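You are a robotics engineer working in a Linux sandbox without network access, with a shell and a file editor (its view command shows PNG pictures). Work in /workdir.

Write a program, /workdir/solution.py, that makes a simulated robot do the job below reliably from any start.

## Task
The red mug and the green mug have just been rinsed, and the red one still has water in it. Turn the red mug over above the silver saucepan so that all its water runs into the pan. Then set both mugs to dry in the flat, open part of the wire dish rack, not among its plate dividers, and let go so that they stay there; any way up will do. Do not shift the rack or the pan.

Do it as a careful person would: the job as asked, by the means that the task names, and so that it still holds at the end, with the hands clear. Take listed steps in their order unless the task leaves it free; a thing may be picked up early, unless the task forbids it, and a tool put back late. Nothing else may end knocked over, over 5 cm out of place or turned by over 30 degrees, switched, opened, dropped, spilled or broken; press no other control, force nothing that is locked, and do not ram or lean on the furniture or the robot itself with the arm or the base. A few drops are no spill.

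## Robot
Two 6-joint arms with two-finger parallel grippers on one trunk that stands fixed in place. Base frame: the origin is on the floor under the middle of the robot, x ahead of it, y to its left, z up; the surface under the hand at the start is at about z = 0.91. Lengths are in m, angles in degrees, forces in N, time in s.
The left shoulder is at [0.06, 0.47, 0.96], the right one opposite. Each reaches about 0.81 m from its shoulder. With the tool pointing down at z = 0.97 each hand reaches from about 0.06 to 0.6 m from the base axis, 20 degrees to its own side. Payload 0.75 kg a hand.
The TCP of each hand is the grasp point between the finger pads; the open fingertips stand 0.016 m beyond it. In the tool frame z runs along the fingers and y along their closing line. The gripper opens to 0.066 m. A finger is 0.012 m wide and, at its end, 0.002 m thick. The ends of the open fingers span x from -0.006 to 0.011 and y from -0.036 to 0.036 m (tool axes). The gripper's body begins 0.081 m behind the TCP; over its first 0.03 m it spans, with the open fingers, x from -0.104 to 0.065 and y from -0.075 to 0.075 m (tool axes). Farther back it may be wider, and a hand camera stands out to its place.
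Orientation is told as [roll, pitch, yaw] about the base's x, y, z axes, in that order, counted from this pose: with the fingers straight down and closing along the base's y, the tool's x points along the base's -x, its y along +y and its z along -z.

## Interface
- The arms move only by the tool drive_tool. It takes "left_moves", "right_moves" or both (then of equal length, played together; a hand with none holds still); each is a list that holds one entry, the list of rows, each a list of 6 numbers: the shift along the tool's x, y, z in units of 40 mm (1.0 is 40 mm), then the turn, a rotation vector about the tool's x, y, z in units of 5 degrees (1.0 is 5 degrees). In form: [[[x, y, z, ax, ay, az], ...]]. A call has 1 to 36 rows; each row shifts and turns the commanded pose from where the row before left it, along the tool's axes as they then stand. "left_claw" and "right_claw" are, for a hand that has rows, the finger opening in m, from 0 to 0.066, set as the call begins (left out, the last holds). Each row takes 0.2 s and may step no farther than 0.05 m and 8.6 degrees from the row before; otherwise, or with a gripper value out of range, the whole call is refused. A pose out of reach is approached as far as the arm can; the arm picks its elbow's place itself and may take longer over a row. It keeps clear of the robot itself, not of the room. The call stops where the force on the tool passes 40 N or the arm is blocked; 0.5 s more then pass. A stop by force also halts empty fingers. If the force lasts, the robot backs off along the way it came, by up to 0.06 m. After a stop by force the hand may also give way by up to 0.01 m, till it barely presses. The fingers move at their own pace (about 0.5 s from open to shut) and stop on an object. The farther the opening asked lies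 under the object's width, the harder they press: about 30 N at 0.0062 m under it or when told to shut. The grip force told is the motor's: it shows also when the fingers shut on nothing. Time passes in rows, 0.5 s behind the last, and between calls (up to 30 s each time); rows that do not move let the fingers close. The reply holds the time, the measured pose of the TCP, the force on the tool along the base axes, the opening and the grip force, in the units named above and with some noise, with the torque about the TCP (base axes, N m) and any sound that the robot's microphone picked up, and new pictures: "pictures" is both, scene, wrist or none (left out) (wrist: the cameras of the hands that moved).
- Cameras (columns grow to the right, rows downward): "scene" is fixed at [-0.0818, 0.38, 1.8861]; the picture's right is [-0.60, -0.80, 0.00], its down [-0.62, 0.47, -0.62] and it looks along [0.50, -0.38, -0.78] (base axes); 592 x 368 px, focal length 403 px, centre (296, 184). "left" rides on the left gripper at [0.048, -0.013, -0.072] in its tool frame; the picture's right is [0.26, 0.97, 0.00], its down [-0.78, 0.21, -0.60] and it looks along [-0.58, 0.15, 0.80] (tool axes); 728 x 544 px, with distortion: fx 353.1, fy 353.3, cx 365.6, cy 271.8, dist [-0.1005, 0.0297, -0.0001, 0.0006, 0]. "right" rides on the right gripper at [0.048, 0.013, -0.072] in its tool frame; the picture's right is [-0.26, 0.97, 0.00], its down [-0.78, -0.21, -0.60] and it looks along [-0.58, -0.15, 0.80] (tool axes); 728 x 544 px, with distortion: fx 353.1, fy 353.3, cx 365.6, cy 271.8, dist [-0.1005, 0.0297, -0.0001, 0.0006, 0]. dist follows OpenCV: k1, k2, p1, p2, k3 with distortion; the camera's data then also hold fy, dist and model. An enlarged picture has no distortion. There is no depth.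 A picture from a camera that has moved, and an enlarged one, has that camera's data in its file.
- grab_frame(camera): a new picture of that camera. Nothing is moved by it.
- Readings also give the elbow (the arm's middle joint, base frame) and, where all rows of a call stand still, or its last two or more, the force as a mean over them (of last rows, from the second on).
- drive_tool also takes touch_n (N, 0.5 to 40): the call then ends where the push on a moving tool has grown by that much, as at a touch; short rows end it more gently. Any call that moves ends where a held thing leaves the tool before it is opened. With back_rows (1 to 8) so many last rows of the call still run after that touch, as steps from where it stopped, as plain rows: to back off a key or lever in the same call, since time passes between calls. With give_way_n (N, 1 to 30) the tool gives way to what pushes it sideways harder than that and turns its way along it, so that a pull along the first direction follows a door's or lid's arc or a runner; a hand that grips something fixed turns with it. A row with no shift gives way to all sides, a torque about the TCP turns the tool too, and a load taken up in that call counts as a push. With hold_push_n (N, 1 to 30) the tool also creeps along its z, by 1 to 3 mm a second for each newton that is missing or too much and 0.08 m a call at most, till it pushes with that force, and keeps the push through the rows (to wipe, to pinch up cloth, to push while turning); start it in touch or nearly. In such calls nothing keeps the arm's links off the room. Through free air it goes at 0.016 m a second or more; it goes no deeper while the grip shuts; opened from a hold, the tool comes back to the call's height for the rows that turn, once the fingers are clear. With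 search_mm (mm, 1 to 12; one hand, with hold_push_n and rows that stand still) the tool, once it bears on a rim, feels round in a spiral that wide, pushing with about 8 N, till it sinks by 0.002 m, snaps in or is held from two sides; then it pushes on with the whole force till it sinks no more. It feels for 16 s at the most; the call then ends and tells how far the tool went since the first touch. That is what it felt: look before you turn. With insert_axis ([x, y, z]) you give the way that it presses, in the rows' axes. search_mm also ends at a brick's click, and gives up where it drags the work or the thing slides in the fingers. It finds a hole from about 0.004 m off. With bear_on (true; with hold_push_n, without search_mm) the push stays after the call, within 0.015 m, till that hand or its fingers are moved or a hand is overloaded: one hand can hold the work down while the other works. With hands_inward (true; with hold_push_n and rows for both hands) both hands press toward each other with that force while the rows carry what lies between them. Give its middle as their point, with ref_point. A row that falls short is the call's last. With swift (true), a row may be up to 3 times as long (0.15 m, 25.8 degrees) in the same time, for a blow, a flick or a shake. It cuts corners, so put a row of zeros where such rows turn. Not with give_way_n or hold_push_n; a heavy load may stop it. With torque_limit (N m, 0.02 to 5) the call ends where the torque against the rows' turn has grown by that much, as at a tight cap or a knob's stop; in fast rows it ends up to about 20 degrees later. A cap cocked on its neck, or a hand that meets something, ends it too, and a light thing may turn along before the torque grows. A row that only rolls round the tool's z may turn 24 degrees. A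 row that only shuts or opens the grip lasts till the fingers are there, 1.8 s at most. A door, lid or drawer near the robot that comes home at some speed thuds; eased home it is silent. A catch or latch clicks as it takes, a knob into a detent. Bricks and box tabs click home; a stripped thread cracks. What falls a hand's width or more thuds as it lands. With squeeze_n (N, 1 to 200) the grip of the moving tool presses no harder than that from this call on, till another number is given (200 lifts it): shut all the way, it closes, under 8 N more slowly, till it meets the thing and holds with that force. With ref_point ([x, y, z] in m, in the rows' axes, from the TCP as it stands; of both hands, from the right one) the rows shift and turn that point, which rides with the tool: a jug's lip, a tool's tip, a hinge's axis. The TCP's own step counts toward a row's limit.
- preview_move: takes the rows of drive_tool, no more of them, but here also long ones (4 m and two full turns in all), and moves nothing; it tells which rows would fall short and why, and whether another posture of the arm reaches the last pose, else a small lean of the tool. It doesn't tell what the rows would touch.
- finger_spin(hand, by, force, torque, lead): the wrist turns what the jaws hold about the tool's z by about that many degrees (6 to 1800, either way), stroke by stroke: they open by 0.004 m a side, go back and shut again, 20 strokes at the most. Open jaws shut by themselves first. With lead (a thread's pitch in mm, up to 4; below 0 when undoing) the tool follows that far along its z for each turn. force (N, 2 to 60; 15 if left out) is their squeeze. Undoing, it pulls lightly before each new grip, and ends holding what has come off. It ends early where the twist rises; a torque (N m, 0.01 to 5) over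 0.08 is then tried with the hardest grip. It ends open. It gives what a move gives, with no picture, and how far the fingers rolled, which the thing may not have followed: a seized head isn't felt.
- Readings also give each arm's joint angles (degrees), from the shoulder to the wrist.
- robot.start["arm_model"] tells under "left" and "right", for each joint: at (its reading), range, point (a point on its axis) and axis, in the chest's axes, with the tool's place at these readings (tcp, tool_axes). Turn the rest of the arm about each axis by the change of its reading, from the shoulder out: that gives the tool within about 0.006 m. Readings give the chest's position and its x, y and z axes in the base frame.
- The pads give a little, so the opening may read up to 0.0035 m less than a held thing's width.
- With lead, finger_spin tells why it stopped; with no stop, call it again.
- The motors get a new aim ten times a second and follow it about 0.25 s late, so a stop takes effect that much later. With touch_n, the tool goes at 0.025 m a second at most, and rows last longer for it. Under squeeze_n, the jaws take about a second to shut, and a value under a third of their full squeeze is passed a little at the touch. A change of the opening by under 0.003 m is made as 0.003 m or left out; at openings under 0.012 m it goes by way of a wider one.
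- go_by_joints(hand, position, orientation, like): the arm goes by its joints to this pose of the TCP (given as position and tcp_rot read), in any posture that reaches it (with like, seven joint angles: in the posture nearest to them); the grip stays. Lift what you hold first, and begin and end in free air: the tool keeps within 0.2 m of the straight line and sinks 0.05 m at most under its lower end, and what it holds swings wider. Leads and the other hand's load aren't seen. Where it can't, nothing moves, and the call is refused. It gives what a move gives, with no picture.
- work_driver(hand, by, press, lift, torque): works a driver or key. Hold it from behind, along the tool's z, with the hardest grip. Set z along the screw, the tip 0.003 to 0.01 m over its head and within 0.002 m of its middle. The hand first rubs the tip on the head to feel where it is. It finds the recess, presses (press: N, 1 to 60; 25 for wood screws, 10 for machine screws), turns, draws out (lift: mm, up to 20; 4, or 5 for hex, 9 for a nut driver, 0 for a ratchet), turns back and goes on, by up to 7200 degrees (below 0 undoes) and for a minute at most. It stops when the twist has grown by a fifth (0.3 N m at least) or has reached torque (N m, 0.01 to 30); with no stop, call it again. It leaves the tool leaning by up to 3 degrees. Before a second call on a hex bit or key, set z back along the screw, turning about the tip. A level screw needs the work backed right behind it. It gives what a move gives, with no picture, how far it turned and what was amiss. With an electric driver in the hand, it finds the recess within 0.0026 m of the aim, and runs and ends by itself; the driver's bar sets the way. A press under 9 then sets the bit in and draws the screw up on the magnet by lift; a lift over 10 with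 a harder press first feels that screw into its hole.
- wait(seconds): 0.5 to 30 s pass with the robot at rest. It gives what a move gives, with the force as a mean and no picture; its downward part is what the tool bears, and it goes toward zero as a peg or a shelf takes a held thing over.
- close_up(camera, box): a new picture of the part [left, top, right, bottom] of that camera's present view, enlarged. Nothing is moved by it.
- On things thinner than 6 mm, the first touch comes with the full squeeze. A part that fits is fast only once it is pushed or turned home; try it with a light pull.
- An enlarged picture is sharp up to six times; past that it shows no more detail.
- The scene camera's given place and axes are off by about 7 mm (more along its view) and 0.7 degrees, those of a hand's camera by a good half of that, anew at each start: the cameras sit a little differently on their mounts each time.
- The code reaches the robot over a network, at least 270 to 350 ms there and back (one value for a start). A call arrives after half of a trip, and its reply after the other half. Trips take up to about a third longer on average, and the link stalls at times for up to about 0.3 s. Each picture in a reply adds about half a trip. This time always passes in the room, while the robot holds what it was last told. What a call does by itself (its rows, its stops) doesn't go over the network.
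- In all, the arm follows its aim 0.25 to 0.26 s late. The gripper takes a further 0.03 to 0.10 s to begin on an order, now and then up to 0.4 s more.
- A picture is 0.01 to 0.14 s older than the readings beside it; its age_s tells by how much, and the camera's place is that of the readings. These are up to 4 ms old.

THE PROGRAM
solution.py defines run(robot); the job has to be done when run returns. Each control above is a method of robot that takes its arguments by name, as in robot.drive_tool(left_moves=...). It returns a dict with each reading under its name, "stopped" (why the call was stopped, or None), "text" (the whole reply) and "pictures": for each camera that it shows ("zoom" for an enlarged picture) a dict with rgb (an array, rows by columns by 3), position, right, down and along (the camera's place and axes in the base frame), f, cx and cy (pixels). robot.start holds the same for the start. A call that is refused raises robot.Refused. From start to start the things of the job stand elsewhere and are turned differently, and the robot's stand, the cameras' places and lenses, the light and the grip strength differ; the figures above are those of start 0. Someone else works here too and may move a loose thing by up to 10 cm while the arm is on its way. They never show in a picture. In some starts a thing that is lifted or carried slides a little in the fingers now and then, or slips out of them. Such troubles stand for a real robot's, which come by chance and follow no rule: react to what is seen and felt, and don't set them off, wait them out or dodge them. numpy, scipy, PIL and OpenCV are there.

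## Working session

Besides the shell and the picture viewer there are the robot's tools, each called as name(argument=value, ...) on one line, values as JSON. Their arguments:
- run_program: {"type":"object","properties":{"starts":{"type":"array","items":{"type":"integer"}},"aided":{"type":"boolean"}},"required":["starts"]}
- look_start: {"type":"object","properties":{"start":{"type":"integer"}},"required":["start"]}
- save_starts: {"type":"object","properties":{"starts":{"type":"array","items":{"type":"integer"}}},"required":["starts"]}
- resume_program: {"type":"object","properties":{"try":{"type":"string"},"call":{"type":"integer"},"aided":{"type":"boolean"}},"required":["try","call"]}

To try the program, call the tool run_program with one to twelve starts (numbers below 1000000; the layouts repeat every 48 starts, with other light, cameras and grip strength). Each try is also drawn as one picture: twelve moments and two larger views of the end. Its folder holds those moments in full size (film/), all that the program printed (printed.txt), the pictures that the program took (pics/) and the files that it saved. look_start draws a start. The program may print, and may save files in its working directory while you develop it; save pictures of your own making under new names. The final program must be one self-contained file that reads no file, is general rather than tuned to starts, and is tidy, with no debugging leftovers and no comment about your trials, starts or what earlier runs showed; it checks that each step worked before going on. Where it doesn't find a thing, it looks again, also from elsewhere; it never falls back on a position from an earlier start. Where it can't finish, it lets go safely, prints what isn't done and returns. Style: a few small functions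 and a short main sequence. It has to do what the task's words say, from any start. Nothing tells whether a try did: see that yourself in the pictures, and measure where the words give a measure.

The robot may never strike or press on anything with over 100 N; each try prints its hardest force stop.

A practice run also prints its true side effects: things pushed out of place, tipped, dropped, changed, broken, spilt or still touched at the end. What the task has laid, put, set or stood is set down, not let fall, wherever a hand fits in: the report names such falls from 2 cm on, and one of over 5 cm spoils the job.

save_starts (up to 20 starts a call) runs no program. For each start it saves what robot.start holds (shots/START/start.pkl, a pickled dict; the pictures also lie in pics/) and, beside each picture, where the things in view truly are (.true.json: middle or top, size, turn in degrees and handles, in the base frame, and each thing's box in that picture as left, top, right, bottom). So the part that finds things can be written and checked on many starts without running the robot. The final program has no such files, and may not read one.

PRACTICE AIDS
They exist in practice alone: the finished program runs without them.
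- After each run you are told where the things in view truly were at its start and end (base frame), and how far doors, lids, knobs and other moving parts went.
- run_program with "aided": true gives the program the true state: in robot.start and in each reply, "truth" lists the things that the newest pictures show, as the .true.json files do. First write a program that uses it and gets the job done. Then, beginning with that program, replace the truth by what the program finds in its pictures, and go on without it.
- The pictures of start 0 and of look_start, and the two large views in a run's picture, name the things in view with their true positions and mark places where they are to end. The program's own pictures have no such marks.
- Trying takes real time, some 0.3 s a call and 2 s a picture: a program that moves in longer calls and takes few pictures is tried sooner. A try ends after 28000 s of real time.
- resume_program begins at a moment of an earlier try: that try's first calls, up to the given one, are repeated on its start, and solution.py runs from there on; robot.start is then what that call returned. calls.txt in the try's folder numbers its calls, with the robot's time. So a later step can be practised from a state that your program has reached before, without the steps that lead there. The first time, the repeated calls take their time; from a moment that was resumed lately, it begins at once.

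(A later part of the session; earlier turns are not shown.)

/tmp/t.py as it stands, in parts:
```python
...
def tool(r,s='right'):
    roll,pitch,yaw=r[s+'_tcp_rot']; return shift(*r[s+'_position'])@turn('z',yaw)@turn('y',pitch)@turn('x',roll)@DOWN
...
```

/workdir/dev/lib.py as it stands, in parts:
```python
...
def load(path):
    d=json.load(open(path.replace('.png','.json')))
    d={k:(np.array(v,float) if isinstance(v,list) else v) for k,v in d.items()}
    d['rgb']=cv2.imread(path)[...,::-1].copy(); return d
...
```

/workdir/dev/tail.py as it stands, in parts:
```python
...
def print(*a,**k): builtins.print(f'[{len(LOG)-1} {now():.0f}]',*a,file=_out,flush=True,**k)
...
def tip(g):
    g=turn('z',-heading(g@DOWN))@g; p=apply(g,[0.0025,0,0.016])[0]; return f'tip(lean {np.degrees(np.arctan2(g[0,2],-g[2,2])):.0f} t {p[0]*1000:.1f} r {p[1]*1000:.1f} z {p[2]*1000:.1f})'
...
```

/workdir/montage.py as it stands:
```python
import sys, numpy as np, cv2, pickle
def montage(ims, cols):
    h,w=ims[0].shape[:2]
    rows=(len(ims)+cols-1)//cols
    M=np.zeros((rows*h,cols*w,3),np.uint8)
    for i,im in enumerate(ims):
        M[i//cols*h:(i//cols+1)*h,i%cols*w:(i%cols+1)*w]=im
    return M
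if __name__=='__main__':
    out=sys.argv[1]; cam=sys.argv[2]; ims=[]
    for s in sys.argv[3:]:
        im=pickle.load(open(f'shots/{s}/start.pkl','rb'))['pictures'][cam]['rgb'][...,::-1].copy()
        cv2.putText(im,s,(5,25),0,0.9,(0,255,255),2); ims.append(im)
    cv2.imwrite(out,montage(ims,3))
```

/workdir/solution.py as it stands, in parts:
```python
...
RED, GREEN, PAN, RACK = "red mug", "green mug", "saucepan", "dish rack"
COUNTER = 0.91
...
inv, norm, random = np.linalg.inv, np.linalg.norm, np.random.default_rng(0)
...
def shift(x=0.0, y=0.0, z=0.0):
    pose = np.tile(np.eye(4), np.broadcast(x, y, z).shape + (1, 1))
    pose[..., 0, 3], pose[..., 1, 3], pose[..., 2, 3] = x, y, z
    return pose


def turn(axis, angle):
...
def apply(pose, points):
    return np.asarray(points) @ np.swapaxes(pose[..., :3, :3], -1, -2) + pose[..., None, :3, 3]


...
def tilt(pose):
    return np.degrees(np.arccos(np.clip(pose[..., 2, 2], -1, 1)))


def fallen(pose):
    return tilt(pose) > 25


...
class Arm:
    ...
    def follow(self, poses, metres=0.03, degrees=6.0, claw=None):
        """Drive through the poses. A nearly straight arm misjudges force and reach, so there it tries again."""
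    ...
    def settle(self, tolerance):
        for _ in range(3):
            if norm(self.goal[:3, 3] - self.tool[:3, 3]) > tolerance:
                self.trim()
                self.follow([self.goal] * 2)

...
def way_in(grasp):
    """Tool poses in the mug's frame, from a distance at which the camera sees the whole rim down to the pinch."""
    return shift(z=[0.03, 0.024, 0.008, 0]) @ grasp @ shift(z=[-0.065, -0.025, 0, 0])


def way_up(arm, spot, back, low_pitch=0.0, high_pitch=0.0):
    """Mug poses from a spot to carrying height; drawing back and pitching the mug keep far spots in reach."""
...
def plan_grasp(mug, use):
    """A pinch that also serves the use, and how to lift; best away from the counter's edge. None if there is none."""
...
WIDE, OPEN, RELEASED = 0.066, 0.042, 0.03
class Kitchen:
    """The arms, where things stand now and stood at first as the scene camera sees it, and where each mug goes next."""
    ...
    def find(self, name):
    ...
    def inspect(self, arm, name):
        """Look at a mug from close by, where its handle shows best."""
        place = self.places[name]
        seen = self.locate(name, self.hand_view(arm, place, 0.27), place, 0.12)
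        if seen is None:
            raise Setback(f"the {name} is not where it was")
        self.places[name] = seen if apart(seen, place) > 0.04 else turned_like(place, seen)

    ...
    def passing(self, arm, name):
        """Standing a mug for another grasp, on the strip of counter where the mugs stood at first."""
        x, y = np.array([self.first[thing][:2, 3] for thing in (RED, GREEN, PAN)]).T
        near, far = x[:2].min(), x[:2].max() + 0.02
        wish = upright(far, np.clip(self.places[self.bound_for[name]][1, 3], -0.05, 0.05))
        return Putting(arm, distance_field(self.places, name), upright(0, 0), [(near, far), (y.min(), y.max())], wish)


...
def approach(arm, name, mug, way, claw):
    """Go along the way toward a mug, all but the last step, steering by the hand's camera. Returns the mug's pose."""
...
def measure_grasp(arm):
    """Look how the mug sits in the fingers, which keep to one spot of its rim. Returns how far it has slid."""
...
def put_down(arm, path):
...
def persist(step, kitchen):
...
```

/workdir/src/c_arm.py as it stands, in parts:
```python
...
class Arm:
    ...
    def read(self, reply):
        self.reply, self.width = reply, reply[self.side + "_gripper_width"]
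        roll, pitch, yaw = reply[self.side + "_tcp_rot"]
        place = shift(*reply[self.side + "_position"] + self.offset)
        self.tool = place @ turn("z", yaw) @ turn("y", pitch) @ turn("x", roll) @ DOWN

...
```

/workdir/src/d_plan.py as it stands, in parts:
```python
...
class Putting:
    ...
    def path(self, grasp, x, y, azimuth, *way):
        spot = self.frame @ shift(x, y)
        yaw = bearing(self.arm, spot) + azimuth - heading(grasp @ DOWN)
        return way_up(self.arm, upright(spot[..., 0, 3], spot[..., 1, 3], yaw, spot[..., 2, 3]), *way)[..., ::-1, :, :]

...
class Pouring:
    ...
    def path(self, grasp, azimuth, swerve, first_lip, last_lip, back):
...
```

```bash
cd /workdir && ls runs | sed 's/_start.*//' | uniq -c | tr '\n' ' '; echo; grep -H "left the tool" runs/*/out.txt | cut -c1-140; cat dev/exp_slip.py | head -60; cat runs/025_start1117/printed.txt | head; ls runs/025_start1117
```

```text
      1 004       1 005      12 006       1 007       1 008      12 009       1 010       1 011       5 012       1 013       1 014       4 017      12 018       8 019      12 020       1 021       1 022       1 023       1 024      12 025 
runs/010_start14/out.txt:STOP left stopped in row 1 (left hand): the held thing left the tool; the commanded pose is now the measured one []
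runs/012_start26/out.txt:STOP right stopped in row 6 (right hand): the held thing left the tool; the commanded pose is now the measured one 
runs/012_start26/out.txt:STOP right stopped in row 6 (right hand): the held thing left the tool; the commanded pose is now the measured one 
runs/012_start26/out.txt:STOP right stopped in row 6 (right hand): the held thing left the tool; the commanded pose is now the measured one 
runs/018_start10/out.txt:[135 346] STOP stopped in row 13 (left hand): the held thing left the tool; the commanded pose is now the measured 
runs/018_start14/out.txt:[129 327] STOP stopped in row 19 (left hand): the held thing left the tool; the commanded pose is now the measured 
runs/020_start1039/out.txt:[129 312] STOP stopped in row 12 (left hand): the held thing left the tool; the commanded pose is now the measure
runs/020_start1041/out.txt:[128 320] STOP stopped in row 15 (left hand): the held thing left the tool; the commanded pose is now the measure
runs/020_start1048/out.txt:[39 110] STOP stopped in row 10 (right hand): the held thing left the tool; the commanded pose is now the measure
runs/021_start1041/out.txt:[27 372] STOP stopped in row 4 (left hand): the held thing left the tool; the commanded pose is now the measured 
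runs/021_start1041/out.txt:<run_path>.Setback: stopped in row 4 (left hand): the held thing left the tool; the commanded pose is now the mea
runs/024_start23/out.txt:[43 246] STOP stopped in row 18 (left hand): the held thing left the tool; the commanded pose is now the measured o
runs/025_start1108/out.txt:[91 268] STOP stopped in row 21 (left hand): the held thing left the tool; the commanded pose is now the measured
runs/025_start1114/out.txt:[101 285] STOP stopped in row 13 (left hand): the held thing left the tool; the commanded pose is now the measure
runs/025_start1117/out.txt:[37 114] STOP stopped in row 18 (right hand): the held thing left the tool; the commanded pose is now the measure
runs/025_start1150/out.txt:[73 197] STOP stopped in row 19 (right hand): the held thing left the tool; the commanded pose is now the measure
def experiment(robot):
    left, right = Arm(robot, "left"), Arm(robot, "right")
    places = PLACES(robot)
    key=round(places['rack'][0,3]*100),round(places['rack'][1,3]*100)
    lean,extra={(67,5):(0,0),(72,10):(30,0),(68,10):(15,0),(70,14):(0,-0.01),(67,15):(30,0.008)}[key]
    for arm,other,colour in ((left,right,'green'),(right,left,'red')):
        other.swing(other.aside)
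        for h in (0.045,0.06,0.075,0.09,0.11):
            places[colour] = mug = inspect_mug(arm, colour, places)
            best=None; field=distance_field(without(places,colour))
            for az in (0,20,-20,40,-40,60,-60):
                for side in (1,-1):
                    g=shift(z=-extra)@pinch(bearing(arm,mug)+az-heading(mug),side,lean)
                    if abs(wrap(heading(g@DOWN)+side*(90+lean/3)))>50+lean/3 and inverse(arm.shoulder,np.r_[way_in(mug,g),way_up(arm,mug,0.03)@g])[1].min()>0 and gap(field,mug@g,HAND_BALLS)>0.01:
                        sc=-norm((mug@g)[:2,3]-[0.41,0.2 if colour=='green' else -0.1])
                        if best is None or sc>best[0]: best=sc,g
            if best is None: break
            grasp=best[1]
            mug = reach_into(arm, colour, places[colour], grasp, 0.03)
            arm.follow([arm.goal] * 4, claw=0.0,squeeze_n=200)
            base=arm.goal
            arm.follow([shift(z=h)@base],metres=0.015); arm.settle(0.003); T0=TRUTH(arm.tool@inv(grasp))[0]
            arm.follow([arm.goal]*6,claw=0.0,squeeze_n=1)
            w=arm.width
            arm.follow([arm.goal]*3,claw=0.03,squeeze_n=200)
            arm.swing(way_up(arm,mug,0.03)[-1]@grasp)
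            r=robot.grab_frame(camera='scene'); T1=min([o for o in r['truth'] if o['name']=='mug'],key=lambda o:norm(np.array(o['centre'][:2])-T0[0][:2]))
            d=(inv(turn('z',heading(base@DOWN)))[:2,:2]@(np.array(T1['centre'][:2])-T0[0][:2])*1000).round()
            print('LIFT',colour,lean,extra,'h %.3f'%(T0[0][2]-0.957),'w',w,'fwd,toward fingers',d[0],d[1]*np.sign((turn('z',-heading(grasp@DOWN))@grasp)[1,3]),'tilt',T1['tilt'],'z',T1['centre'][2])
            if T1['tilt']>10: break
            places[colour]=upright(*T1['centre'][:2])
calls.txt
film
film.png
log.pkl
out.txt
pics
printed.txt
solution.py
```

```bash
cd /workdir && cat dev/l_calls.py dev/l_grasp.py dev/l_pics.py; python3 dev/l_calls.py runs/025_start1117 | sed -n 25,42p | cut -c1-220; python3 dev/l_calls.py runs/025_start1114 | sed -n 94,104p | cut -c1-220;  python3 dev/l_calls.py runs/025_start1150 | sed -n 68,76p | cut -c1-220; python3 dev/l_calls.py runs/025_start1108 | sed -n 86,95p | cut -c1-220
```

```text
exec(open('/workdir/dev/lib.py').read())
L=pickle.load(open(sys.argv[1]+'/log.pkl','rb'))
for i,(n,k,r) in enumerate(L):
    kk={a:(len(b[0]) if a.endswith('moves') else b) for a,b in k.items()}
    print(i,n,kk,r.get('t'),list(r.get('pictures',{})),r.get('stopped'))
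exec(open('/workdir/dev/lib.py').read())
ims=[]
for a in sys.argv[1:]:
    run,i=a.split(':'); L=pickle.load(open(f'runs/{run}/log.pkl','rb')); r=L[int(i)][2]
    c,p=next(iter(r['pictures'].items())); ims.append(canvas(View(p)))
while len(ims)%2: ims.append(ims[0]*0)
cv2.imwrite('v/g.png',np.vstack([np.hstack(ims[i:i+2]) for i in range(0,len(ims),2)]))
exec(open('/workdir/dev/lib.py').read())
L=pickle.load(open(f'runs/{sys.argv[1]}/log.pkl','rb'))
P=[(i,p) for i,(n,k,r) in enumerate(L) for c,p in (r.get('pictures') or {}).items() if c in('left','right') and i>=int(sys.argv[2])][:int(sys.argv[3])]
ims=[]
for i,p in P:
    im=cv2.resize(canvas(View(p)),(485,363),interpolation=cv2.INTER_AREA); cv2.putText(im,str(i),(3,20),0,0.7,(0,255,255),2); ims.append(im)
while len(ims)%3: ims.append(ims[0]*0)
cv2.imwrite('v/g.png',np.vstack([np.hstack(ims[i:i+3]) for i in range(0,len(ims),3)]))
24 drive_tool {'right_moves': 7, 'right_claw': 0.042} 88.4 [] None
25 grab_frame {'camera': 'right'} None ['right'] None
26 drive_tool {'right_moves': 11, 'right_claw': 0.042} 96.5 [] None
27 drive_tool {'right_moves': 2} 97.7 [] None
28 grab_frame {'camera': 'right'} None ['right'] None
29 drive_tool {'right_moves': 3} 100.3 [] None
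30 drive_tool {'right_moves': 2} 101.6 [] None
31 grab_frame {'camera': 'right'} None ['right'] None
32 drive_tool {'right_moves': 3} 103.5 [] None
33 drive_tool {'right_moves': 2} 104.8 [] None
34 grab_frame {'camera': 'right'} None ['right'] None
35 drive_tool {'right_moves': 2} 106.6 [] None
36 drive_tool {'right_moves': 5, 'right_claw': 0.0} 108.8 [] None
37 drive_tool {'right_moves': 24} 113.8 [] stopped in row 18 (right hand): the held thing left the tool; the commanded pose is now the measured one
38 drive_tool {'right_moves': 36} 121.8 [] None
39 drive_tool {'right_moves': 16} 125.9 [] None
40 close_up {'camera': 'scene', 'box': [289, 204, 372, 287]} None ['zoom'] None
41 close_up {'camera': 'scene', 'box': [236, 228, 325, 316]} None ['zoom'] None
93 grab_frame {'camera': 'left'} None ['left'] None
94 drive_tool {'left_moves': 3} 268.3 [] None
95 grab_frame {'camera': 'left'} None ['left'] None
96 drive_tool {'left_moves': 2} 270.1 [] None
97 drive_tool {'left_moves': 2} 271.4 [] None
98 drive_tool {'left_moves': 5, 'left_claw': 0.0} 273.4 [] None
99 drive_tool {'left_moves': 24} 279.2 [] None
100 grab_frame {'camera': 'left'} None ['left'] None
101 drive_tool {'left_moves': 13} 285.1 [] stopped in row 13 (left hand): the held thing left the tool; the commanded pose is now the measured one
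102 drive_tool {'left_moves': 36} 293.1 [] None
103 drive_tool {'left_moves': 9} 295.8 [] None
67 grab_frame {'camera': 'right'} None ['right'] None
68 drive_tool {'right_moves': 3} 187.1 [] None
69 grab_frame {'camera': 'right'} None ['right'] None
70 drive_tool {'right_moves': 2} 188.8 [] None
71 drive_tool {'right_moves': 2} 190.2 [] None
72 drive_tool {'right_moves': 5, 'right_claw': 0.0} 192.2 [] None
73 drive_tool {'right_moves': 24} 197.2 [] stopped in row 19 (right hand): the held thing left the tool; the commanded pose is now the measured one
74 drive_tool {'right_moves': 36} 205.3 [] None
75 drive_tool {'right_moves': 14} 208.9 [] None
85 grab_frame {'camera': 'left'} None ['left'] None
86 drive_tool {'left_moves': 3} 256.9 [] None
87 grab_frame {'camera': 'left'} None ['left'] None
88 drive_tool {'left_moves': 2} 258.8 [] None
89 drive_tool {'left_moves': 2} 260.0 [] None
90 drive_tool {'left_moves': 5, 'left_claw': 0.0} 262.1 [] None
91 drive_tool {'left_moves': 24} 267.6 [] stopped in row 21 (left hand): the held thing left the tool; the commanded pose is now the measured one
92 drive_tool {'left_moves': 33} 275.0 [] None
93 close_up {'camera': 'scene', 'box': [182, 94, 266, 178]} None ['zoom'] None
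94 drive_tool {'left_moves': 30, 'left_claw': 0.042} 283.8 [] None
```

```bash
cd /workdir && cat > dev/l_slips.py <<'E'
exec(open('/workdir/dev/lib.py').read())
import os
for d in sorted(glob.glob('runs/01[789]*')+glob.glob('runs/020*')+glob.glob('runs/02[5-9]*')+glob.glob('runs/0[3-9]*')):
    if not os.path.exists(d+'/log.pkl'): continue
    L=pickle.load(open(d+'/log.pkl','rb')); o=[]
    for i,(n,k,r) in enumerate(L):
        for s in ('left','right'):
            if k.get(s+'_claw')==0.0:
                w=[f"{r[s+'_gripper_width']*1000:.1f}/{r[s+'_gripper_force']:.0f}N"]; z0=r[s+'_position'][2]; t0=r['t']; last=r[s+'_gripper_width']
                for n2,k2,r2 in L[i+1:]:
                    if s+'_claw' in k2: break
                    if s+'_gripper_width' in r2 and n2=='drive_tool':
                        if abs(r2[s+'_gripper_width']-last)>0.0004: last=r2[s+'_gripper_width']; w.append(f"{last*1000:.1f}@{r2['t']-t0:.0f}")
                        if 'left the tool' in str(r2['stopped']) or last<0.0015: w.append(f"OUT(h{(r2[s+'_position'][2]-z0)*1000:.0f},t{r2['t']-t0:.1f})"); break
                o.append(s[0]+':'+' '.join(w))
    print(d[5:],' | '.join(o))
E
python3 dev/l_slips.py > v/slips.txt; cut -c1-230 v/slips.txt; python3 dev/l_grasp.py 025_start1114:100 025_start1150:38 025_start1114:95 025_start1117:34
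```

```text
017_start0 r:5.7/30N 4.8@6 | l:4.6/30N | l:5.3/30N
017_start1 r:5.4/20N 4.6@59 3.8@72 | l:5.1/21N | l:5.1/21N 5.7@32
017_start10 l:6.5/33N | l:4.4/33N | l:4.4/33N | l:4.9/33N | l:5.1/33N | l:4.4/33N | l:4.6/33N
017_start45 r:6.6/33N 6.2@24 | l:5.3/33N
018_start10 r:6.5/33N 5.5@55 | l:6.3/33N 5.9@11 6.3@32 | l:5.9/33N 0.0@12 OUT(h162,t12.3)
018_start12 r:5.5/32N | l:5.9/32N | l:4.7/32N
018_start14 r:6.3/26N 5.3@6 4.9@23 5.3@35 4.7@48 3.6@70 | l:6.3/26N 5.5@6 4.4@14 | l:5.1/26N 0.0@5 OUT(h98,t5.1)
018_start22 r:5.2/33N | l:4.4/33N | l:4.7/33N
018_start31 r:6.2/33N 5.7@6 5.3@14 4.7@37 4.2@47 3.6@50
018_start38 r:6.0/33N | l:6.6/33N | l:5.7/33N
018_start39 r:5.3/23N 4.8@52 | l:4.8/23N | l:6.3/24N 5.9@31
018_start40 r:5.1/33N | l:3.8/34N | l:5.1/33N
018_start43 r:6.7/32N 6.3@24 5.7@49 | l:7.6/32N 6.8@31 | l:7.4/32N
018_start46 r:5.5/33N | l:5.1/33N | l:5.7/33N 5.3@6
018_start47 r:5.0/34N | l:5.0/33N | l:5.0/33N
018_start9 r:5.4/31N | l:3.8/32N | l:5.4/31N 4.9@12
019_start0 l:4.8/30N | l:0.0/24N OUT(h82,t6.5) | l:5.0/30N | l:5.3/30N | l:0.0/21N OUT(h22,t8.1) | l:5.0/31N
019_start16 l:4.1/34N | l:0.0/26N OUT(h40,t8.0)
019_start2 l:5.5/33N | l:0.0/26N OUT(h-7,t8.1)
019_start21 l:5.2/31N | l:0.0/22N OUT(h55,t8.1)
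019_start23 l:4.6/32N | l:0.0/25N OUT(h2,t7.4)
019_start26 l:4.9/31N | l:0.0/24N OUT(h59,t8.0)
019_start29 l:5.2/31N | l:0.0/22N OUT(h31,t8.0) | l:5.2/31N | l:5.1/31N | l:0.0/22N OUT(h58,t8.0) | r:8.0/31N 5.4@4 | l:5.2/31N
019_start7 l:5.8/34N | l:0.0/24N OUT(h45,t8.1)
020_start1009 r:6.6/33N 5.9@6 5.5@13 4.7@23 | l:5.1/33N 4.7@27
020_start1011 r:5.6/24N 5.2@49 5.6@77 | l:4.8/22N
020_start1013 r:5.4/26N | l:4.9/26N | l:4.3/26N
020_start1018 r:5.2/32N 4.7@88 4.2@197
020_start1020 r:4.6/20N 3.7@50 | l:4.7/20N
020_start1022 r:5.7/33N 5.1@47 | l:6.9/33N | l:6.9/33N
020_start1027 r:4.5/34N | l:3.5/33N 4.0@29
020_start1033 r:5.3/29N 4.9@51 | l:4.6/29N | l:4.9/29N 5.3@11 4.9@29
020_start1039 r:5.0/33N 4.6@23 3.8@58 | l:3.6/33N | l:5.5/33N 0.0@4 OUT(h70,t3.8) | l:5.5/33N
020_start1041 r:6.1/33N 5.3@46 4.8@84 | l:3.6/33N | l:4.0/33N 0.0@4 OUT(h78,t4.3)
020_start1048 r:3.8/30N 0.0@3 OUT(h46,t3.2) | r:4.2/31N 3.5@41 | l:3.8/30N | l:4.9/30N
020_start1054 r:5.3/26N 4.6@95 5.0@116 4.6@131 4.0@282
025_start1108 r:6.2/32N 5.7@6 5.3@30 4.2@54 | l:4.4/34N 0.0@6 OUT(h128,t5.5) | l:5.1/33N 3.7@4 | l:4.6/33N
025_start1110 r:5.6/31N 5.2@33 4.8@47 | l:5.2/32N 4.8@26 | l:5.6/31N 5.2@6
025_start1112 r:5.3/28N 4.8@51 | l:5.3/28N | l:5.0/7N 4.6@6
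025_start1114 r:5.3/29N 4.8@6 4.3@29 | l:4.8/29N 3.4@6 0.0@12 OUT(h151,t11.7) | r:5.0/29N | l:6.0/28N 4.8@12 4.3@26 | l:6.0/28N 5.3@23
025_start1115 r:6.3/32N 5.9@50 | l:5.2/33N | l:5.5/32N
025_start1117 r:6.5/20N 0.0@5 OUT(h90,t5.0) | l:6.0/20N 5.5@6 4.4@14
025_start1119 r:4.9/27N 4.2@72 | l:3.6/27N | l:4.8/27N 4.3@49
025_start1121 r:4.8/33N | l:3.7/33N | l:6.5/33N
025_start1122 r:5.2/25N | l:5.2/26N | l:6.2/25N
025_start1124 r:5.2/31N 4.6@13 | l:5.4/31N 4.3@14 3.5@28 | l:5.3/31N
025_start1128 r:6.3/34N 5.9@6 | l:4.1/34N | l:5.2/33N
025_start1150 r:6.1/33N 5.4@12 | r:5.4/33N 0.0@5 OUT(h99,t5.0) | l:5.8/33N 5.1@6
```

View /workdir/v/g.png

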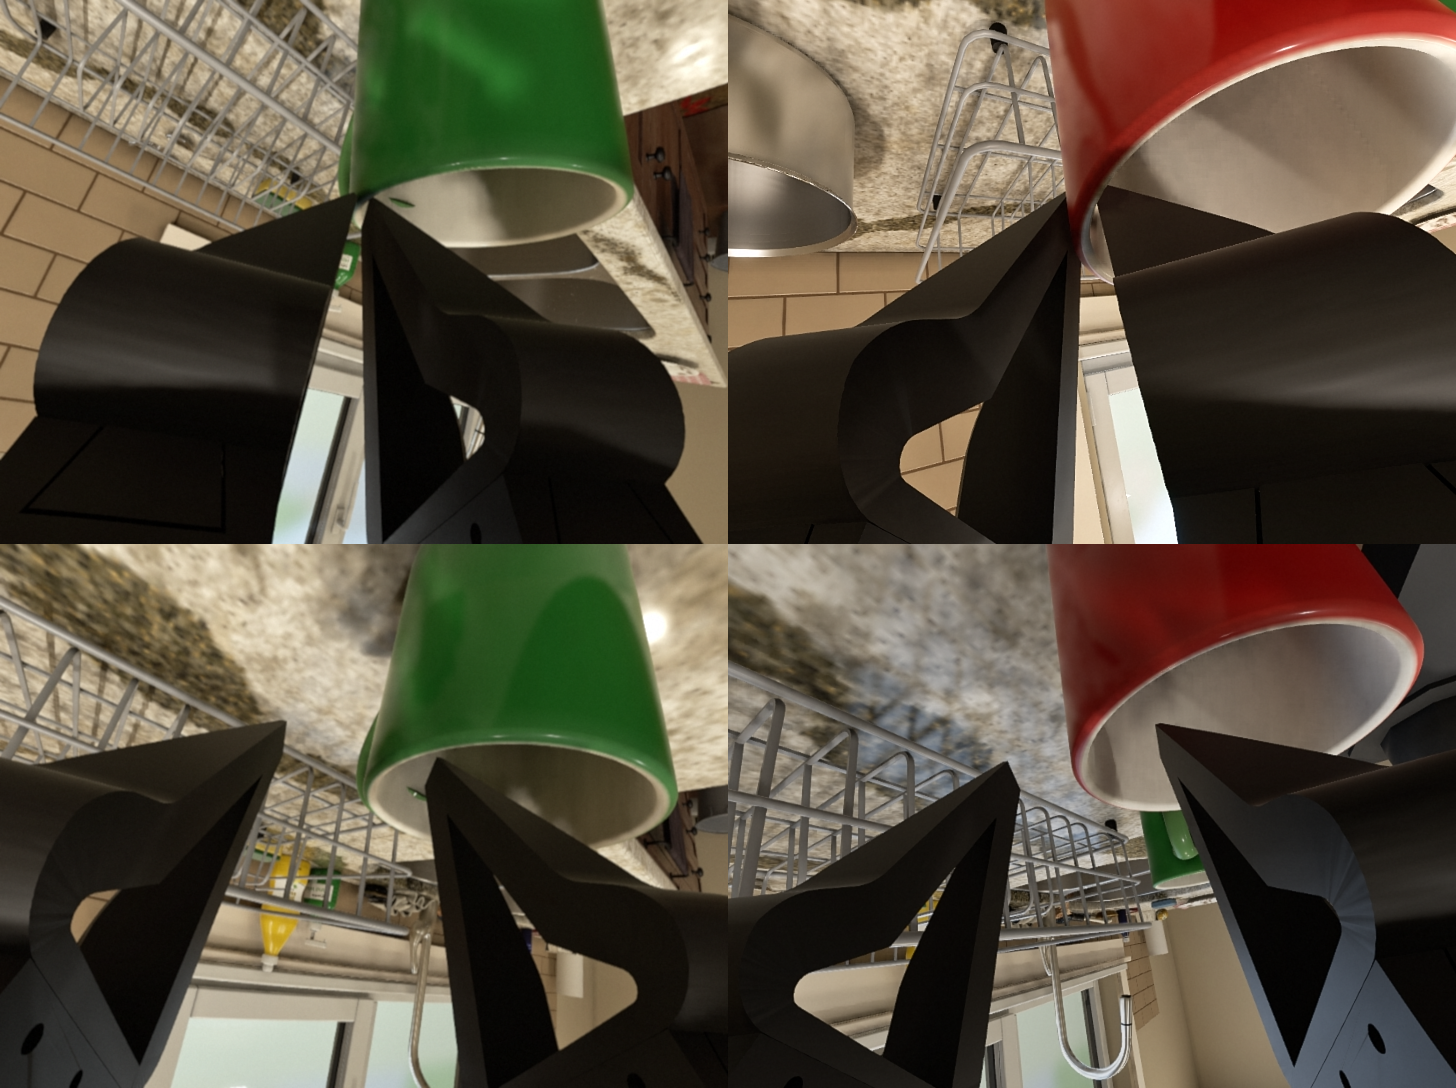

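```bash
cd /workdir && cat > dev/l_slide.py <<'E'
import glob,re
for d in sorted(glob.glob('runs/018*')+glob.glob('runs/020*')+glob.glob('runs/02[5-9]*')+glob.glob('runs/0[3-9]*')):
    o=[]
    for l in open(d+'/out.txt'):
        if '== pick_up' in l: o.append('|'+l.split()[-1][0])
        if '== pour' in l: o.append('P')
        if 'left the tool' in l and 'STOP' in l: o.append('OUT')
        m=re.search(r'tip\(lean (\S+) t (\S+) r (\S+) z (\S+)\) tip\(lean (\S+) t (\S+) r (\S+) z (\S+)\) w \S+ \(\S+ \S+ (\S+) .*?\) T(\(\S+ \S+ (\S+))?',l)
        if m: o.append((f'({m[1]},{float(m[4]):.0f})' if o[-1][0]=='|' else '')+f'{m[5]},{float(m[8]):.0f}'+(f'[{(float(m[9])-float(m[11]))*1000:.0f}]' if m[11] else ''))
    print(d[5:],*o)
E
python3 dev/l_slide.py | cut -c1-260
```

```text
018_start10 |r (35,76)32,74[-3] 31,73[-7] P 31,73[64] 30,73[-4] |l (34,76)35,76[2] 30,75[6] |l (35,76)29,76[-1] OUT
018_start12 |r (21,72)21,70[1] 19,68[0] P 19,70[73] 18,68[3] |l (24,73)21,71[-3] 21,72[-8] |l (31,75)26,74[5] 27,74[2]
018_start14 |r (26,74)22,83[6] 22,83[1] P 18,86[92] 16,86[4] 15,87[1] |l (35,76)32,77[-5] 29,74[-7] |l OUT
018_start22 |r (31,75)32,74[-4] 33,73[-6] P 29,75[82] 30,77[-5] |l (22,73)22,73[-2] 22,73[2] |l (29,74)28,73[1] 26,73[5]
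018_start31 |r (35,76)25,76[3] 20,77[-5] P 15,78[69]
018_start38 |r (35,76)31,73[3] 31,72[-2] P 29,72[56] 30,72[-2] |l (34,76)34,75[-1] 34,76[-3] |l (34,76)33,72[-1] 35,72[-6]
018_start39 |r (24,73)23,71[3] 21,71[3] P 21,71[92] 18,70[3] |l (22,73)21,70[-6] 21,70[1] |l (34,76)32,75[2] 32,74[-1]
018_start40 |r (14,71)13,70[1] 13,69[0] P 12,71[80] 12,71[-1] |l (11,70)11,70[-1] 11,69[-3] |l |l (29,75)28,74[-1] 27,71[-6]
018_start43 |r (35,76)32,75[3] 32,74[3] P 28,76[84] 26,74[1] 26,75[2] |l (34,76)34,75[-2] 34,72[0] |l |l (35,76)32,71[1] 32,71[2]
018_start46 |r (35,76)35,79[-4] 33,77[-1] P 32,74[-1] P 32,80[64] 29,75[-3] |l (28,74)29,72[10] 29,73[0] |l (35,76)31,70[-8] 30,69[-7]
018_start47 |r (32,75)31,74[-9] 31,75[-4] P 31,75[68] 29,73[-6] |l |l (15,71)15,70[0] 14,70[2] |l (22,73)20,70[-1] 20,69[0]
018_start9 |r (21,73)20,69[0] 17,66[-2] P 16,70[69] 8,71[3] 10,72[0] |l (12,70)12,68[-3] 13,70[-2] |l (24,73)22,72[2] 20,74[0]
020_start1009 |r (33,76)31,78[2] 30,76[3] P 25,76 26,77[16] |l (21,73)21,69[9] 21,70[-2]
020_start1011 |r (25,73)23,71[2] 23,71[-4] P 21,71 19,70[3] |l |l (13,70)13,67[-1] 12,67[0]
020_start1013 |r (28,74)27,73[1] 26,72[-2] P 25,73 23,68[0] |l |l (15,71)15,70[-1] 15,68[-3] |l (18,72)17,70[-2] 17,70[-5]
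020_start1018 |r (35,76)68,86[-17] 68,82[-45] P 72,86 72,88[-43] 73,87 74,89 74,88 74,87 74,88 74,89 74,87 74,87 74,86 74,88 74,90 74,86 74,88
020_start1020 |r (30,75)27,70[1] 28,71[0] P 27,70 24,76[10] 24,74[0] |l (25,74)24,72[0] 24,73[-5]
020_start1022 |r (24,73)24,72[-2] 21,70[1] P 20,71 15,72[0] |l |l (35,76)33,74[3] 33,74[1] |l (35,76)35,75[-2] 35,74[-1]
020_start1027 |r (23,73)20,68[7] 21,68[0] P 21,69 20,70[12] |l (12,70)12,68[1] 12,70[0]
020_start1033 |r (33,76)29,71[8] 28,69[-2] P 28,72 27,73[7] |l (13,70)12,68[-2] 12,66[0] |l (25,74)25,72[-1] 24,70[-1]
020_start1039 |r (35,76)30,74[10] 30,72[-4] P 24,74 21,74[4] |l (9,69)8,74[0] 8,73[-3] |l OUT |l (18,72)17,69[-1] 17,67[0]
020_start1041 |r (27,74)23,69[5] 27,72[3] P 22,73 21,72[-1] 20,69[1] |l (7,69)11,74[-2] 6,69[-3] |l OUT
020_start1048 |r OUT |r (20,72)15,70[5] 16,69[1] P 10,69 -1,78[19] 10,79[5] 12,78[6] |l (18,72)12,71[-2] 11,70[-4] |l (30,75)25,71[1] 23,70[5]
020_start1054 |r (35,76)69,86[-10] 69,84[-17] P 70,87 72,86[-21] 70,86 70,86 71,86 71,85 68,84 69,84 69,82 69,84 69,83 69,84 69,81 69,83 68,84 68,83 68,83
025_start1108 |r (34,76)30,72[4] 30,73[3] P 29,76 26,76[0] 26,75[1] |l OUT |l (42,78)14,87 -11,75[14] -12,75[-1] |l (35,76)33,75[-2] 32,74[-1]
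025_start1110 |r (24,73)22,73[-2] 22,72[0] P 19,75 14,75[-3] |l (27,74)26,72[0] 26,71[-1] |l (34,76)32,76[-4] 32,76[-3]
025_start1112 |r (35,76)31,70[13] 33,73[-1] P 30,71 30,72[11] 30,71[11] |l (34,76)31,74[2] 31,72[-3] |l (35,76)31,71[-1] 29,69[-2]
025_start1114 |r (35,76)27,72[4] 28,69[-1] P 24,75 24,69[-2] |l |l (35,76)36,73[26] OUT |r (35,76)29,72[5] 31,72[-1] |l (35,76)36,74[-9] 26,68[2] 24,70[-4] |l (35,76)33,73[-3] 33,72[0]
025_start1115 |r (35,76)31,72[-2] 33,74[0] P 31,74 24,67[7] 27,69[2] |l (16,71)15,67[-1] 16,67[-3] |l (33,76)29,72[1] 32,74[-1]
025_start1117 |r OUT |l |l (33,76)28,76[-3] 30,82[-4]
025_start1119 |r (20,72)19,72[1] 19,72[-1] P 18,74 17,72[8] |l (4,68)4,66[7] 4,65[0] |l |l (34,76)40,80[-7] 30,73[1] 30,72[2]
025_start1121 |r (26,74)26,74[0] 24,71[-4] P 23,73 23,72[7] |l |l (12,70)13,71[0] 12,68[-5] |l (30,75)29,71[-2] 27,70[1]
025_start1122 |r (35,76)37,74[7] 31,70[6] 31,74[6] P 33,78 32,74[4] |l |l (34,76)31,73[9] 33,73[-8] |l (35,76)31,75[0] 31,73[-4]
025_start1124 |r (28,74)22,68[3] 20,72[-1] P 19,73 19,71[3] |l (26,74)24,74[-3] 22,78[-2] |l (34,76)33,74[-3] 33,74[-3]
025_start1128 |r (31,75)31,74[-7] 30,74[2] P 27,71 27,75[-3] |l (15,71)12,69[3] 10,68[-4] |l (23,73)22,72[-2] 24,70[-15]
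025_start1150 |r (35,76)22,67[10] 25,70[3] |r OUT |l (23,73)18,72[10] 17,74[-1]
```

```bash
cd /workdir && cat dev/exp_grip.py | cut -c1-200; ls runs | head -40 | tr '\n' ' '; for d in runs/012*; do echo $d; grep -h "LIFT\|GRIP\|lean" $d/out.txt | cut -c1-170 | head -12; done; cat NOTES* 2>/dev/null | head -50
```

```text
import pickle
np.set_printoptions(suppress=True,linewidth=200,precision=1)
def pinch(azimuth,side,lean,depth,ahead):
    return turn("z",azimuth)@shift(ahead,side*np.sqrt(0.037**2-ahead**2*0.5),MUG_H-depth)@turn("y",-lean)@DOWN@shift(-0.0025,0,-0.016)
def d6(A,B):
    s=untwist(inv(A)@B); return np.r_[s[:3]*1000,np.degrees(s[3:])]
def rel(A,B):
    a,b=A@shift(z=MUG_H),B@shift(z=MUG_H); D=inv(a)@b
    return np.r_[D[:3,3]*1000,np.degrees(D[:2,2])]
LOG=[]
def see(A,colour,T,slack,tag):
    r=A.robot.grab_frame(camera=A.side); v=View(r['pictures'][A.side])
    F,n,m=fit_mug(v,colour,T,slack); LOG.append((tag,r['pictures'][A.side],F,A.tool,r.get('truth')))
    tr=[o for o in r.get('truth',[]) if o['name']=='mug' and norm(np.array(o['centre'])-apply(F,[0,0,0.047])[0])<0.06]
    print('  ',tag,n,m,'vs prior',rel(T,F),'pos',np.round(F[:3,3]*1000),'tilt %.1f'%tilt(F),'w',A.width,A.reply[A.side+'_gripper_force'],'lag',d6(A.aim,A.tool),[(o['centre'],o['yaw'],o['tilt']) for o 
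    return F
def run(robot):
    A=Arm(robot,'left')
    o=sorted([o for o in robot.start['truth'] if o['name']=='mug' and o['centre'][1]>-0.4],key=lambda o:o['centre'][1])[1]
    T=upright(*o['centre'][:2],o['yaw'])@shift(-0.019); T=shift(*T[:3,3])
    for lean,depth,ahead in [(45,0.02,0.014),(45,0.028,0.018),(30,0.03,0.013),(55,0.018,0.017),(45,0.02,0.006),(0,0.032,0.0)]:
        print(lean,depth,ahead)
        G=pinch(-40,-1,lean,depth,ahead)
        A.swing(T@shift(z=0.03)@G@shift(z=-0.06),claw=0.04)
        v=A.look(); T0,sc=search_mug(v,'green',T[:3,3],0.05)
        F=see(A,'green',T0,[0.02,0.02,0.02,5,5,0.01],'far')
        A.follow([F@shift(z=0.02)@G@shift(z=-0.025)])
        F=see(A,'green',F,[0.01,0.01,0.01,3,3,0.01],'near')
        lag=inv(A.tool)@A.aim
        A.follow([F@shift(z=0.01)@G@lag,F@G@lag],metres=0.01)
        F=see(A,'green',F,[0.005,0.005,0.005,2,2,0.01],'at'); print('   grasp err',d6(F@G,A.tool))
        A.follow([A.aim]*4,claw=0.0)
        F=see(A,'green',F,[0.005,0.005,0.005,3,3,0.01],'shut'); H=inv(A.tool)@F; base=A.aim
        A.follow([shift(z=0.10)@base],metres=0.02)
        F=see(A,'green',A.tool@H,[0.008,0.008,0.008,8,8,0.01],'lift')
        up=A.aim
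        A.follow([up@turn('z',-100)])
        F=see(A,'green',A.tool@H,[0.008,0.008,0.008,8,8,0.01],'roll')
        A.follow([up])
        F=see(A,'green',A.tool@H,[0.008,0.008,0.008,8,8,0.01],'back')
        A.follow([shift(z=0.02)@base]); ok=A.follow([shift(z=-0.015)@base],metres=0.005,touch_n=6)
        print('   down',ok,A.reply['stopped'],d6(base,A.tool),A.reply['left_wrist_force'])
        A.follow([A.aim]*3,claw=0.035)
        A.follow([shift(z=0.04)@A.aim@shift(z=-0.02)])
        pickle.dump(LOG,open('log.pkl','wb'))
004_start0 005_start11 006_start10 006_start14 006_start17 006_start18 006_start19 006_start2 006_start27 006_start31 006_start4 006_start46 006_start6 006_start9 007_start12 008_start12 009_start0 009_start14 009_start18 009_start2 009_start27 009_start35 009_start4 009_start40 009_start44 009_start45 009_start8 009_start9 010_start14 011_start14 012_start12 012_start16 012_start26 012_start29 012_start6 013_start40 014_start40 017_start0 017_start1 017_start10 runs/012_start12
LIFT green 0 0 h 0.041 w 0.0059 fwd,toward fingers -3.0 14.0 tilt 0 z 0.957
LIFT green 0 0 h 0.059 w 0.0066 fwd,toward fingers -9.0 95.0 tilt 89 z 0.946
LIFT red 0 0 h 0.044 w 0.0082 fwd,toward fingers 7.0 37.0 tilt 0 z 0.957
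LIFT red 0 0 h 0.058 w 0.0094 fwd,toward fingers 9.0 42.0 tilt 0 z 0.957
LIFT red 0 0 h 0.077 w 0.0074 fwd,toward fingers -18.0 119.0 tilt 89 z 0.941
runs/012_start16
LIFT green 15 0 h 0.044 w 0.007 fwd,toward fingers 4.0 17.0 tilt 0 z 0.957
LIFT green 15 0 h 0.060 w 0.0072 fwd,toward fingers 9.0 27.0 tilt 0 z 0.957
LIFT green 15 0 h 0.073 w 0.0067 fwd,toward fingers 9.0 111.0 tilt 89 z 0.941
LIFT red 15 0 h 0.044 w 0.0077 fwd,toward fingers -2.0 25.0 tilt 0 z 0.957
LIFT red 15 0 h 0.056 w 0.0065 fwd,toward fingers -11.0 90.0 tilt 89 z 0.941
runs/012_start26
LIFT green 30 0.008 h 0.048 w 0.0088 fwd,toward fingers 2.0 21.0 tilt 0 z 0.957
LIFT green 30 0.008 h 0.061 w 0.0095 fwd,toward fingers 2.0 92.0 tilt 89 z 0.941
LIFT red 30 0.008 h 0.045 w 0.0 fwd,toward fingers 21.0 33.0 tilt 0 z 0.957
LIFT red 30 0.008 h 0.057 w 0.0 fwd,toward fingers 16.0 30.0 tilt 0 z 0.957
LIFT red 30 0.008 h 0.072 w 0.0 fwd,toward fingers 19.0 30.0 tilt 0 z 0.957
LIFT red 30 0.008 h 0.090 w 0.0091 fwd,toward fingers -26.0 98.0 tilt 89 z 0.941
runs/012_start29
LIFT green 30 0 h 0.045 w 0.0088 fwd,toward fingers 10.0 28.0 tilt 0 z 0.957
LIFT green 30 0 h 0.067 w 0.0081 fwd,toward fingers -8.0 108.0 tilt 89 z 0.941
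LIFT red 30 0 h 0.050 w 0.009 fwd,toward fingers -3.0 20.0 tilt 0 z 0.957
LIFT red 30 0 h 0.062 w 0.0091 fwd,toward fingers -3.0 23.0 tilt 0 z 0.957
LIFT red 30 0 h 0.074 w 0.0089 fwd,toward fingers 16.0 87.0 tilt 89 z 0.941
runs/012_start6
```

```bash
cd /workdir && cat > dev/x_deep.py <<'E'

def pinch_bounds(mug): return [(-170, 170), (-1, 1), (0, 18)]
def peek(arm,tag):
    r=arm.robot.grab_frame(camera=arm.side); m=arm.tool@inv(arm.grasp)
    c=sorted([o for o in r['truth'] if o['name']=='mug'],key=lambda o:norm(np.array(o['centre'])-apply(m,[0.019,0,0.047])[0]))
    print('  PEEK',tag,'w',arm.width,'F',arm.reply[arm.side+'_gripper_force'],'z %.0f'%((m[2,3]-COUNTER)*1000),'tilt %.0f'%tilt(m),[(((np.array(o['centre'])-apply(m,[0.019,0,0.0475])[0])*1000).round(),o['tilt'],o['yaw']) for o in c[:1]])
def experiment(robot):
    K=Kitchen(robot); persist(survey,K)
    for name,arm in ((RED,K.arms[1]),(GREEN,K.arms[0]),(RED,K.arms[1]),(GREEN,K.arms[0])):
        for attempt in range(2):
            try:
                if fallen(K.find(name)): break
                K.inspect(arm,name); mug=K.places[name]
                plan=plan_grasp(mug,K.passing(arm,name))
                if plan is None: break
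                grasp,back,pitch=plan
                mug=approach(arm,name,mug,way_in(grasp),OPEN)
                grasp=shift(z=-0.027)@grasp; print('== DEEP',name,tip(grasp))
                arm.follow([mug@grasp],metres=0.008); arm.settle(0.002)
                arm.load,arm.grasp=name,grasp
                arm.follow([arm.goal]*5,claw=0.0); peek(arm,'shut')
                path=way_up(arm,mug,back,0,pitch)
                arm.follow(path[1:]@grasp,metres=0.008); peek(arm,'up')
                arm.follow([arm.goal@turn('z',20),arm.goal],degrees=1); peek(arm,'later')
                measure_grasp(arm)
                put_down(arm,path[::-1]); break
            except Setback as e:
                print('Setback',e)
                if arm.load or 'fingers' in str(e): break
E
cat src/*.py dev/tail.py dev/x_deep.py > solution.py
```

```text
(no output)
```

run_program(starts=[1117,1048,1108,1150,1039,1041], aided=true)

```text
start 1117: the program ran to its end; ended at 341 s after 138 calls; force stops 0; side effects: green mug was dropped, not set down; mug was let fall 7 cm into its place; picture: runs/026_start1117/film.png
truly, at the start (base frame, m): mug middle [0.338, 0.022, 0.957], turned 88.0 degrees; saucepan middle [0.69, -0.258, 0.977], turned 13.0 degrees; mug middle [0.385, 0.207, 0.957], turned -93.0 degrees; tumbler middle [0.6, -0.475, 0.956], turned -90.0 degrees; mug middle [0.61, -0.61, 0.957], turned -120.0 degrees
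truly, at the end (base frame, m): mug middle [0.348, 0.027, 0.957], turned 69.0 degrees; saucepan middle [0.69, -0.258, 0.977], turned 13.0 degrees; dish rack top [0.715, 0.125, 0.934], turned 93.0 degrees; mug middle [0.439, 0.336, 0.966], turned -25.0 degrees; dish rack middle [0.632, 0.121, 0.973], turned 93.0 degrees; dishwasher power button middle [0.342, 0.154, 0.791], slid to -0.0 (shut 0.0, open 0.002); dishwasher program dial middle [0.333, 0.095, 0.797], turned to 0.0 degrees (shut 0.0, open 240.0); mug middle [0.43, -0.868, 0.957], turned -90.0 degrees
truly, parts that move: dishwasher power button slides from 0 (shut) to 2 (open) mm: -0 at the start, -0 to -0 on the way, -0 at the end; dishwasher program dial turns from 0 (shut) to 240 (open) degrees: 0 at the start, 0 to 0 on the way, 0 at the end; crockery cupboard drawer slides from 0 (shut) to 487 (open) mm: 0 at the start, 0 to 0 on the way, 0 at the end; dishwasher start button slides from 0 (shut) to 2 (open) mm: -0 at the start, -0 to -0 on the way, -0 at the end

start 1048: the program ran to its end; ended at 373 s after 157 calls; force stops 0; side effects: none; picture: runs/026_start1048/film.png
truly, at the start (base frame, m): mug middle [0.331, -0.078, 0.957], turned -47.0 degrees; saucepan middle [0.514, -0.298, 0.977], turned -11.0 degrees; dish rack top [0.552, 0.064, 0.934], turned -87.0 degrees; mug middle [0.312, 0.133, 0.957], turned -143.0 degrees; tumbler middle [0.55, -0.475, 0.956], turned -90.0 degrees; mug middle [0.56, -0.61, 0.957], turned -120.0 degrees; mug middle [0.38, -0.868, 0.957], turned -90.0 degrees
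truly, at the end (base frame, m): mug middle [0.339, -0.062, 0.957], turned -62.0 degrees; saucepan middle [0.514, -0.298, 0.977], turned -11.0 degrees; dish rack top [0.552, 0.064, 0.934], turned -87.0 degrees; mug middle [0.316, 0.13, 0.957], turned -133.0 degrees; dish rack middle [0.635, 0.068, 0.973], turned -87.0 degrees; mug middle [0.38, -0.868, 0.957], turned -90.0 degrees

start 1108: the program ran to its end; ended at 379 s after 151 calls; force stops 0; side effects: none; picture: runs/026_start1108/film.png
truly, at the start (base frame, m): mug middle [0.373, 0.019, 0.957], turned 33.0 degrees; saucepan middle [0.695, -0.169, 0.977], turned 1.0 degrees; dish rack top [0.733, 0.274, 0.934], turned 87.0 degrees; mug middle [0.403, 0.313, 0.957], turned 101.0 degrees; mug middle [0.43, -0.718, 0.957], turned -90.0 degrees; mug middle [0.61, -0.46, 0.957], turned -120.0 degrees; tumbler middle [0.6, -0.325, 0.956], turned -90.0 degrees; teapot lid middle [0.65, -0.674, 1.039], turned -90.0 degrees; dish rack middle [0.65, 0.278, 0.973], turned 87.0 degrees; teapot middle [0.65, -0.67, 0.969], turned -90.0 degrees
truly, at the end (base frame, m): mug middle [0.38, 0.016, 0.957], turned 16.0 degrees; saucepan middle [0.695, -0.169, 0.977], turned 1.0 degrees; dish rack top [0.733, 0.274, 0.934], turned 87.0 degrees; mug middle [0.411, 0.304, 0.957], turned 84.0 degrees; dish rack middle [0.65, 0.278, 0.973], turned 87.0 degrees; mug middle [0.43, -0.718, 0.957], turned -90.0 degrees
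truly, parts that move: kettle switch turns from 0 (shut) to 14 (open) degrees: 0 at the start, 0 to 0 on the way, 0 at the end

start 1150: the program ran to its end; ended at 192 s after 75 calls; force stops 0; side effects: spilled 49 ml or g; green mug was dropped, not set down; red mug was dropped, not set down; something was spilt; mug was let fall 10 cm into its place; picture: runs/026_start1150/film.png
truly, at the start (base frame, m): mug middle [0.421, -0.084, 0.957], turned -158.0 degrees; saucepan middle [0.632, -0.255, 0.977], turned 177.0 degrees; dish rack top [0.637, 0.1, 0.934], turned -90.0 degrees; mug middle [0.375, 0.266, 0.957], turned 91.0 degrees; tumbler middle [0.65, -0.475, 0.956], turned -90.0 degrees; mug middle [0.66, -0.61, 0.957], turned -120.0 degrees
truly, at the end (base frame, m): mug middle [0.452, -0.231, 0.941], turned -159.0 degrees; saucepan middle [0.632, -0.255, 0.977], turned 177.0 degrees; dish rack top [0.637, 0.1, 0.934], turned -90.0 degrees; mug middle [0.408, 0.514, 0.038], turned -77.0 degrees; mug middle [0.48, -0.868, 0.957], turned -90.0 degrees

start 1039: the program ran to its end; ended at 259 s after 88 calls; force stops 0; side effects: none; picture: runs/026_start1039/film.png
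truly, at the start (base frame, m): mug middle [0.305, 0.125, 0.957], turned -122.0 degrees; saucepan middle [0.449, -0.163, 0.977], turned 163.0 degrees; dish rack top [0.537, 0.2, 0.934], turned -90.0 degrees; mug middle [0.37, 0.29, 0.957], turned -134.0 degrees; mug middle [0.56, -0.51, 0.957], turned -120.0 degrees; tumbler middle [0.55, -0.375, 0.956], turned -90.0 degrees; mug middle [0.38, -0.768, 0.957], turned -90.0 degrees; teapot lid middle [0.6, -0.724, 1.039], turned -90.0 degrees; teapot middle [0.6, -0.72, 0.969], turned -90.0 degrees
truly, at the end (base frame, m): mug middle [0.305, 0.125, 0.957], turned -122.0 degrees; saucepan middle [0.449, -0.163, 0.977], turned 163.0 degrees; dish rack top [0.537, 0.2, 0.934], turned -90.0 degrees; mug middle [0.376, 0.289, 0.957], turned -131.0 degrees; dish rack middle [0.62, 0.2, 0.973], turned -90.0 degrees; mug middle [0.38, -0.768, 0.957], turned -90.0 degrees
truly, parts that move: kettle switch turns from 0 (shut) to 14 (open) degrees: 0 at the start, 0 to 0 on the way, 0 at the end; kettle lid turns from 0 (shut) to 82 (open) degrees: -0 at the start, -0 to -0 on the way, -0 at the end

start 1041: the program ran to its end; ended at 340 s after 136 calls; force stops 1, the hardest at 40 N; side effects: green mug is still touched; green mug was dropped, not set down; mug was let fall 14 cm into its place; picture: runs/026_start1041/film.png
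truly, at the start (base frame, m): mug middle [0.3, -0.044, 0.957], turned -12.0 degrees; saucepan middle [0.602, -0.15, 0.977], turned 0.0 degrees; dish rack top [0.537, 0.2, 0.934], turned -90.0 degrees; mug middle [0.294, 0.292, 0.957], turned 179.0 degrees; mug middle [0.56, -0.51, 0.957], turned -120.0 degrees; tumbler middle [0.55, -0.375, 0.956], turned -90.0 degrees; mug middle [0.38, -0.768, 0.957], turned -90.0 degrees; teapot lid middle [0.6, -0.724, 1.039], turned -90.0 degrees; teapot middle [0.6, -0.72, 0.969], turned -90.0 degrees
truly, at the end (base frame, m): mug middle [0.301, -0.039, 0.957], turned -14.0 degrees; saucepan middle [0.602, -0.15, 0.977], turned 0.0 degrees; dish rack top [0.537, 0.2, 0.934], turned -90.0 degrees; mug middle [0.206, 0.421, 0.853], turned 67.0 degrees; tumbler middle [0.55, -0.375, 0.956], turned -90.0 degrees; mug middle [0.56, -0.51, 0.957], turned -120.0 degrees; measuring jug middle [0.71, -0.46, 0.982], turned -110.0 degrees; dish rack middle [0.62, 0.2, 0.973], turned -90.0 degrees; teapot lid middle [0.6, -0.724, 1.039], turned -90.0 degrees; mug middle [0.38, -0.768, 0.957], turned -90.0 degrees; teapot middle [0.6, -0.72, 0.969], turned -90.0 degrees
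truly, parts that move: kettle switch turns from 0 (shut) to 14 (open) degrees: 0 at the start, 0 to 0 on the way, 0 at the end; kettle lid turns from 0 (shut) to 82 (open) degrees: -0 at the start, -0 to -0 on the way, -0 at the end
```

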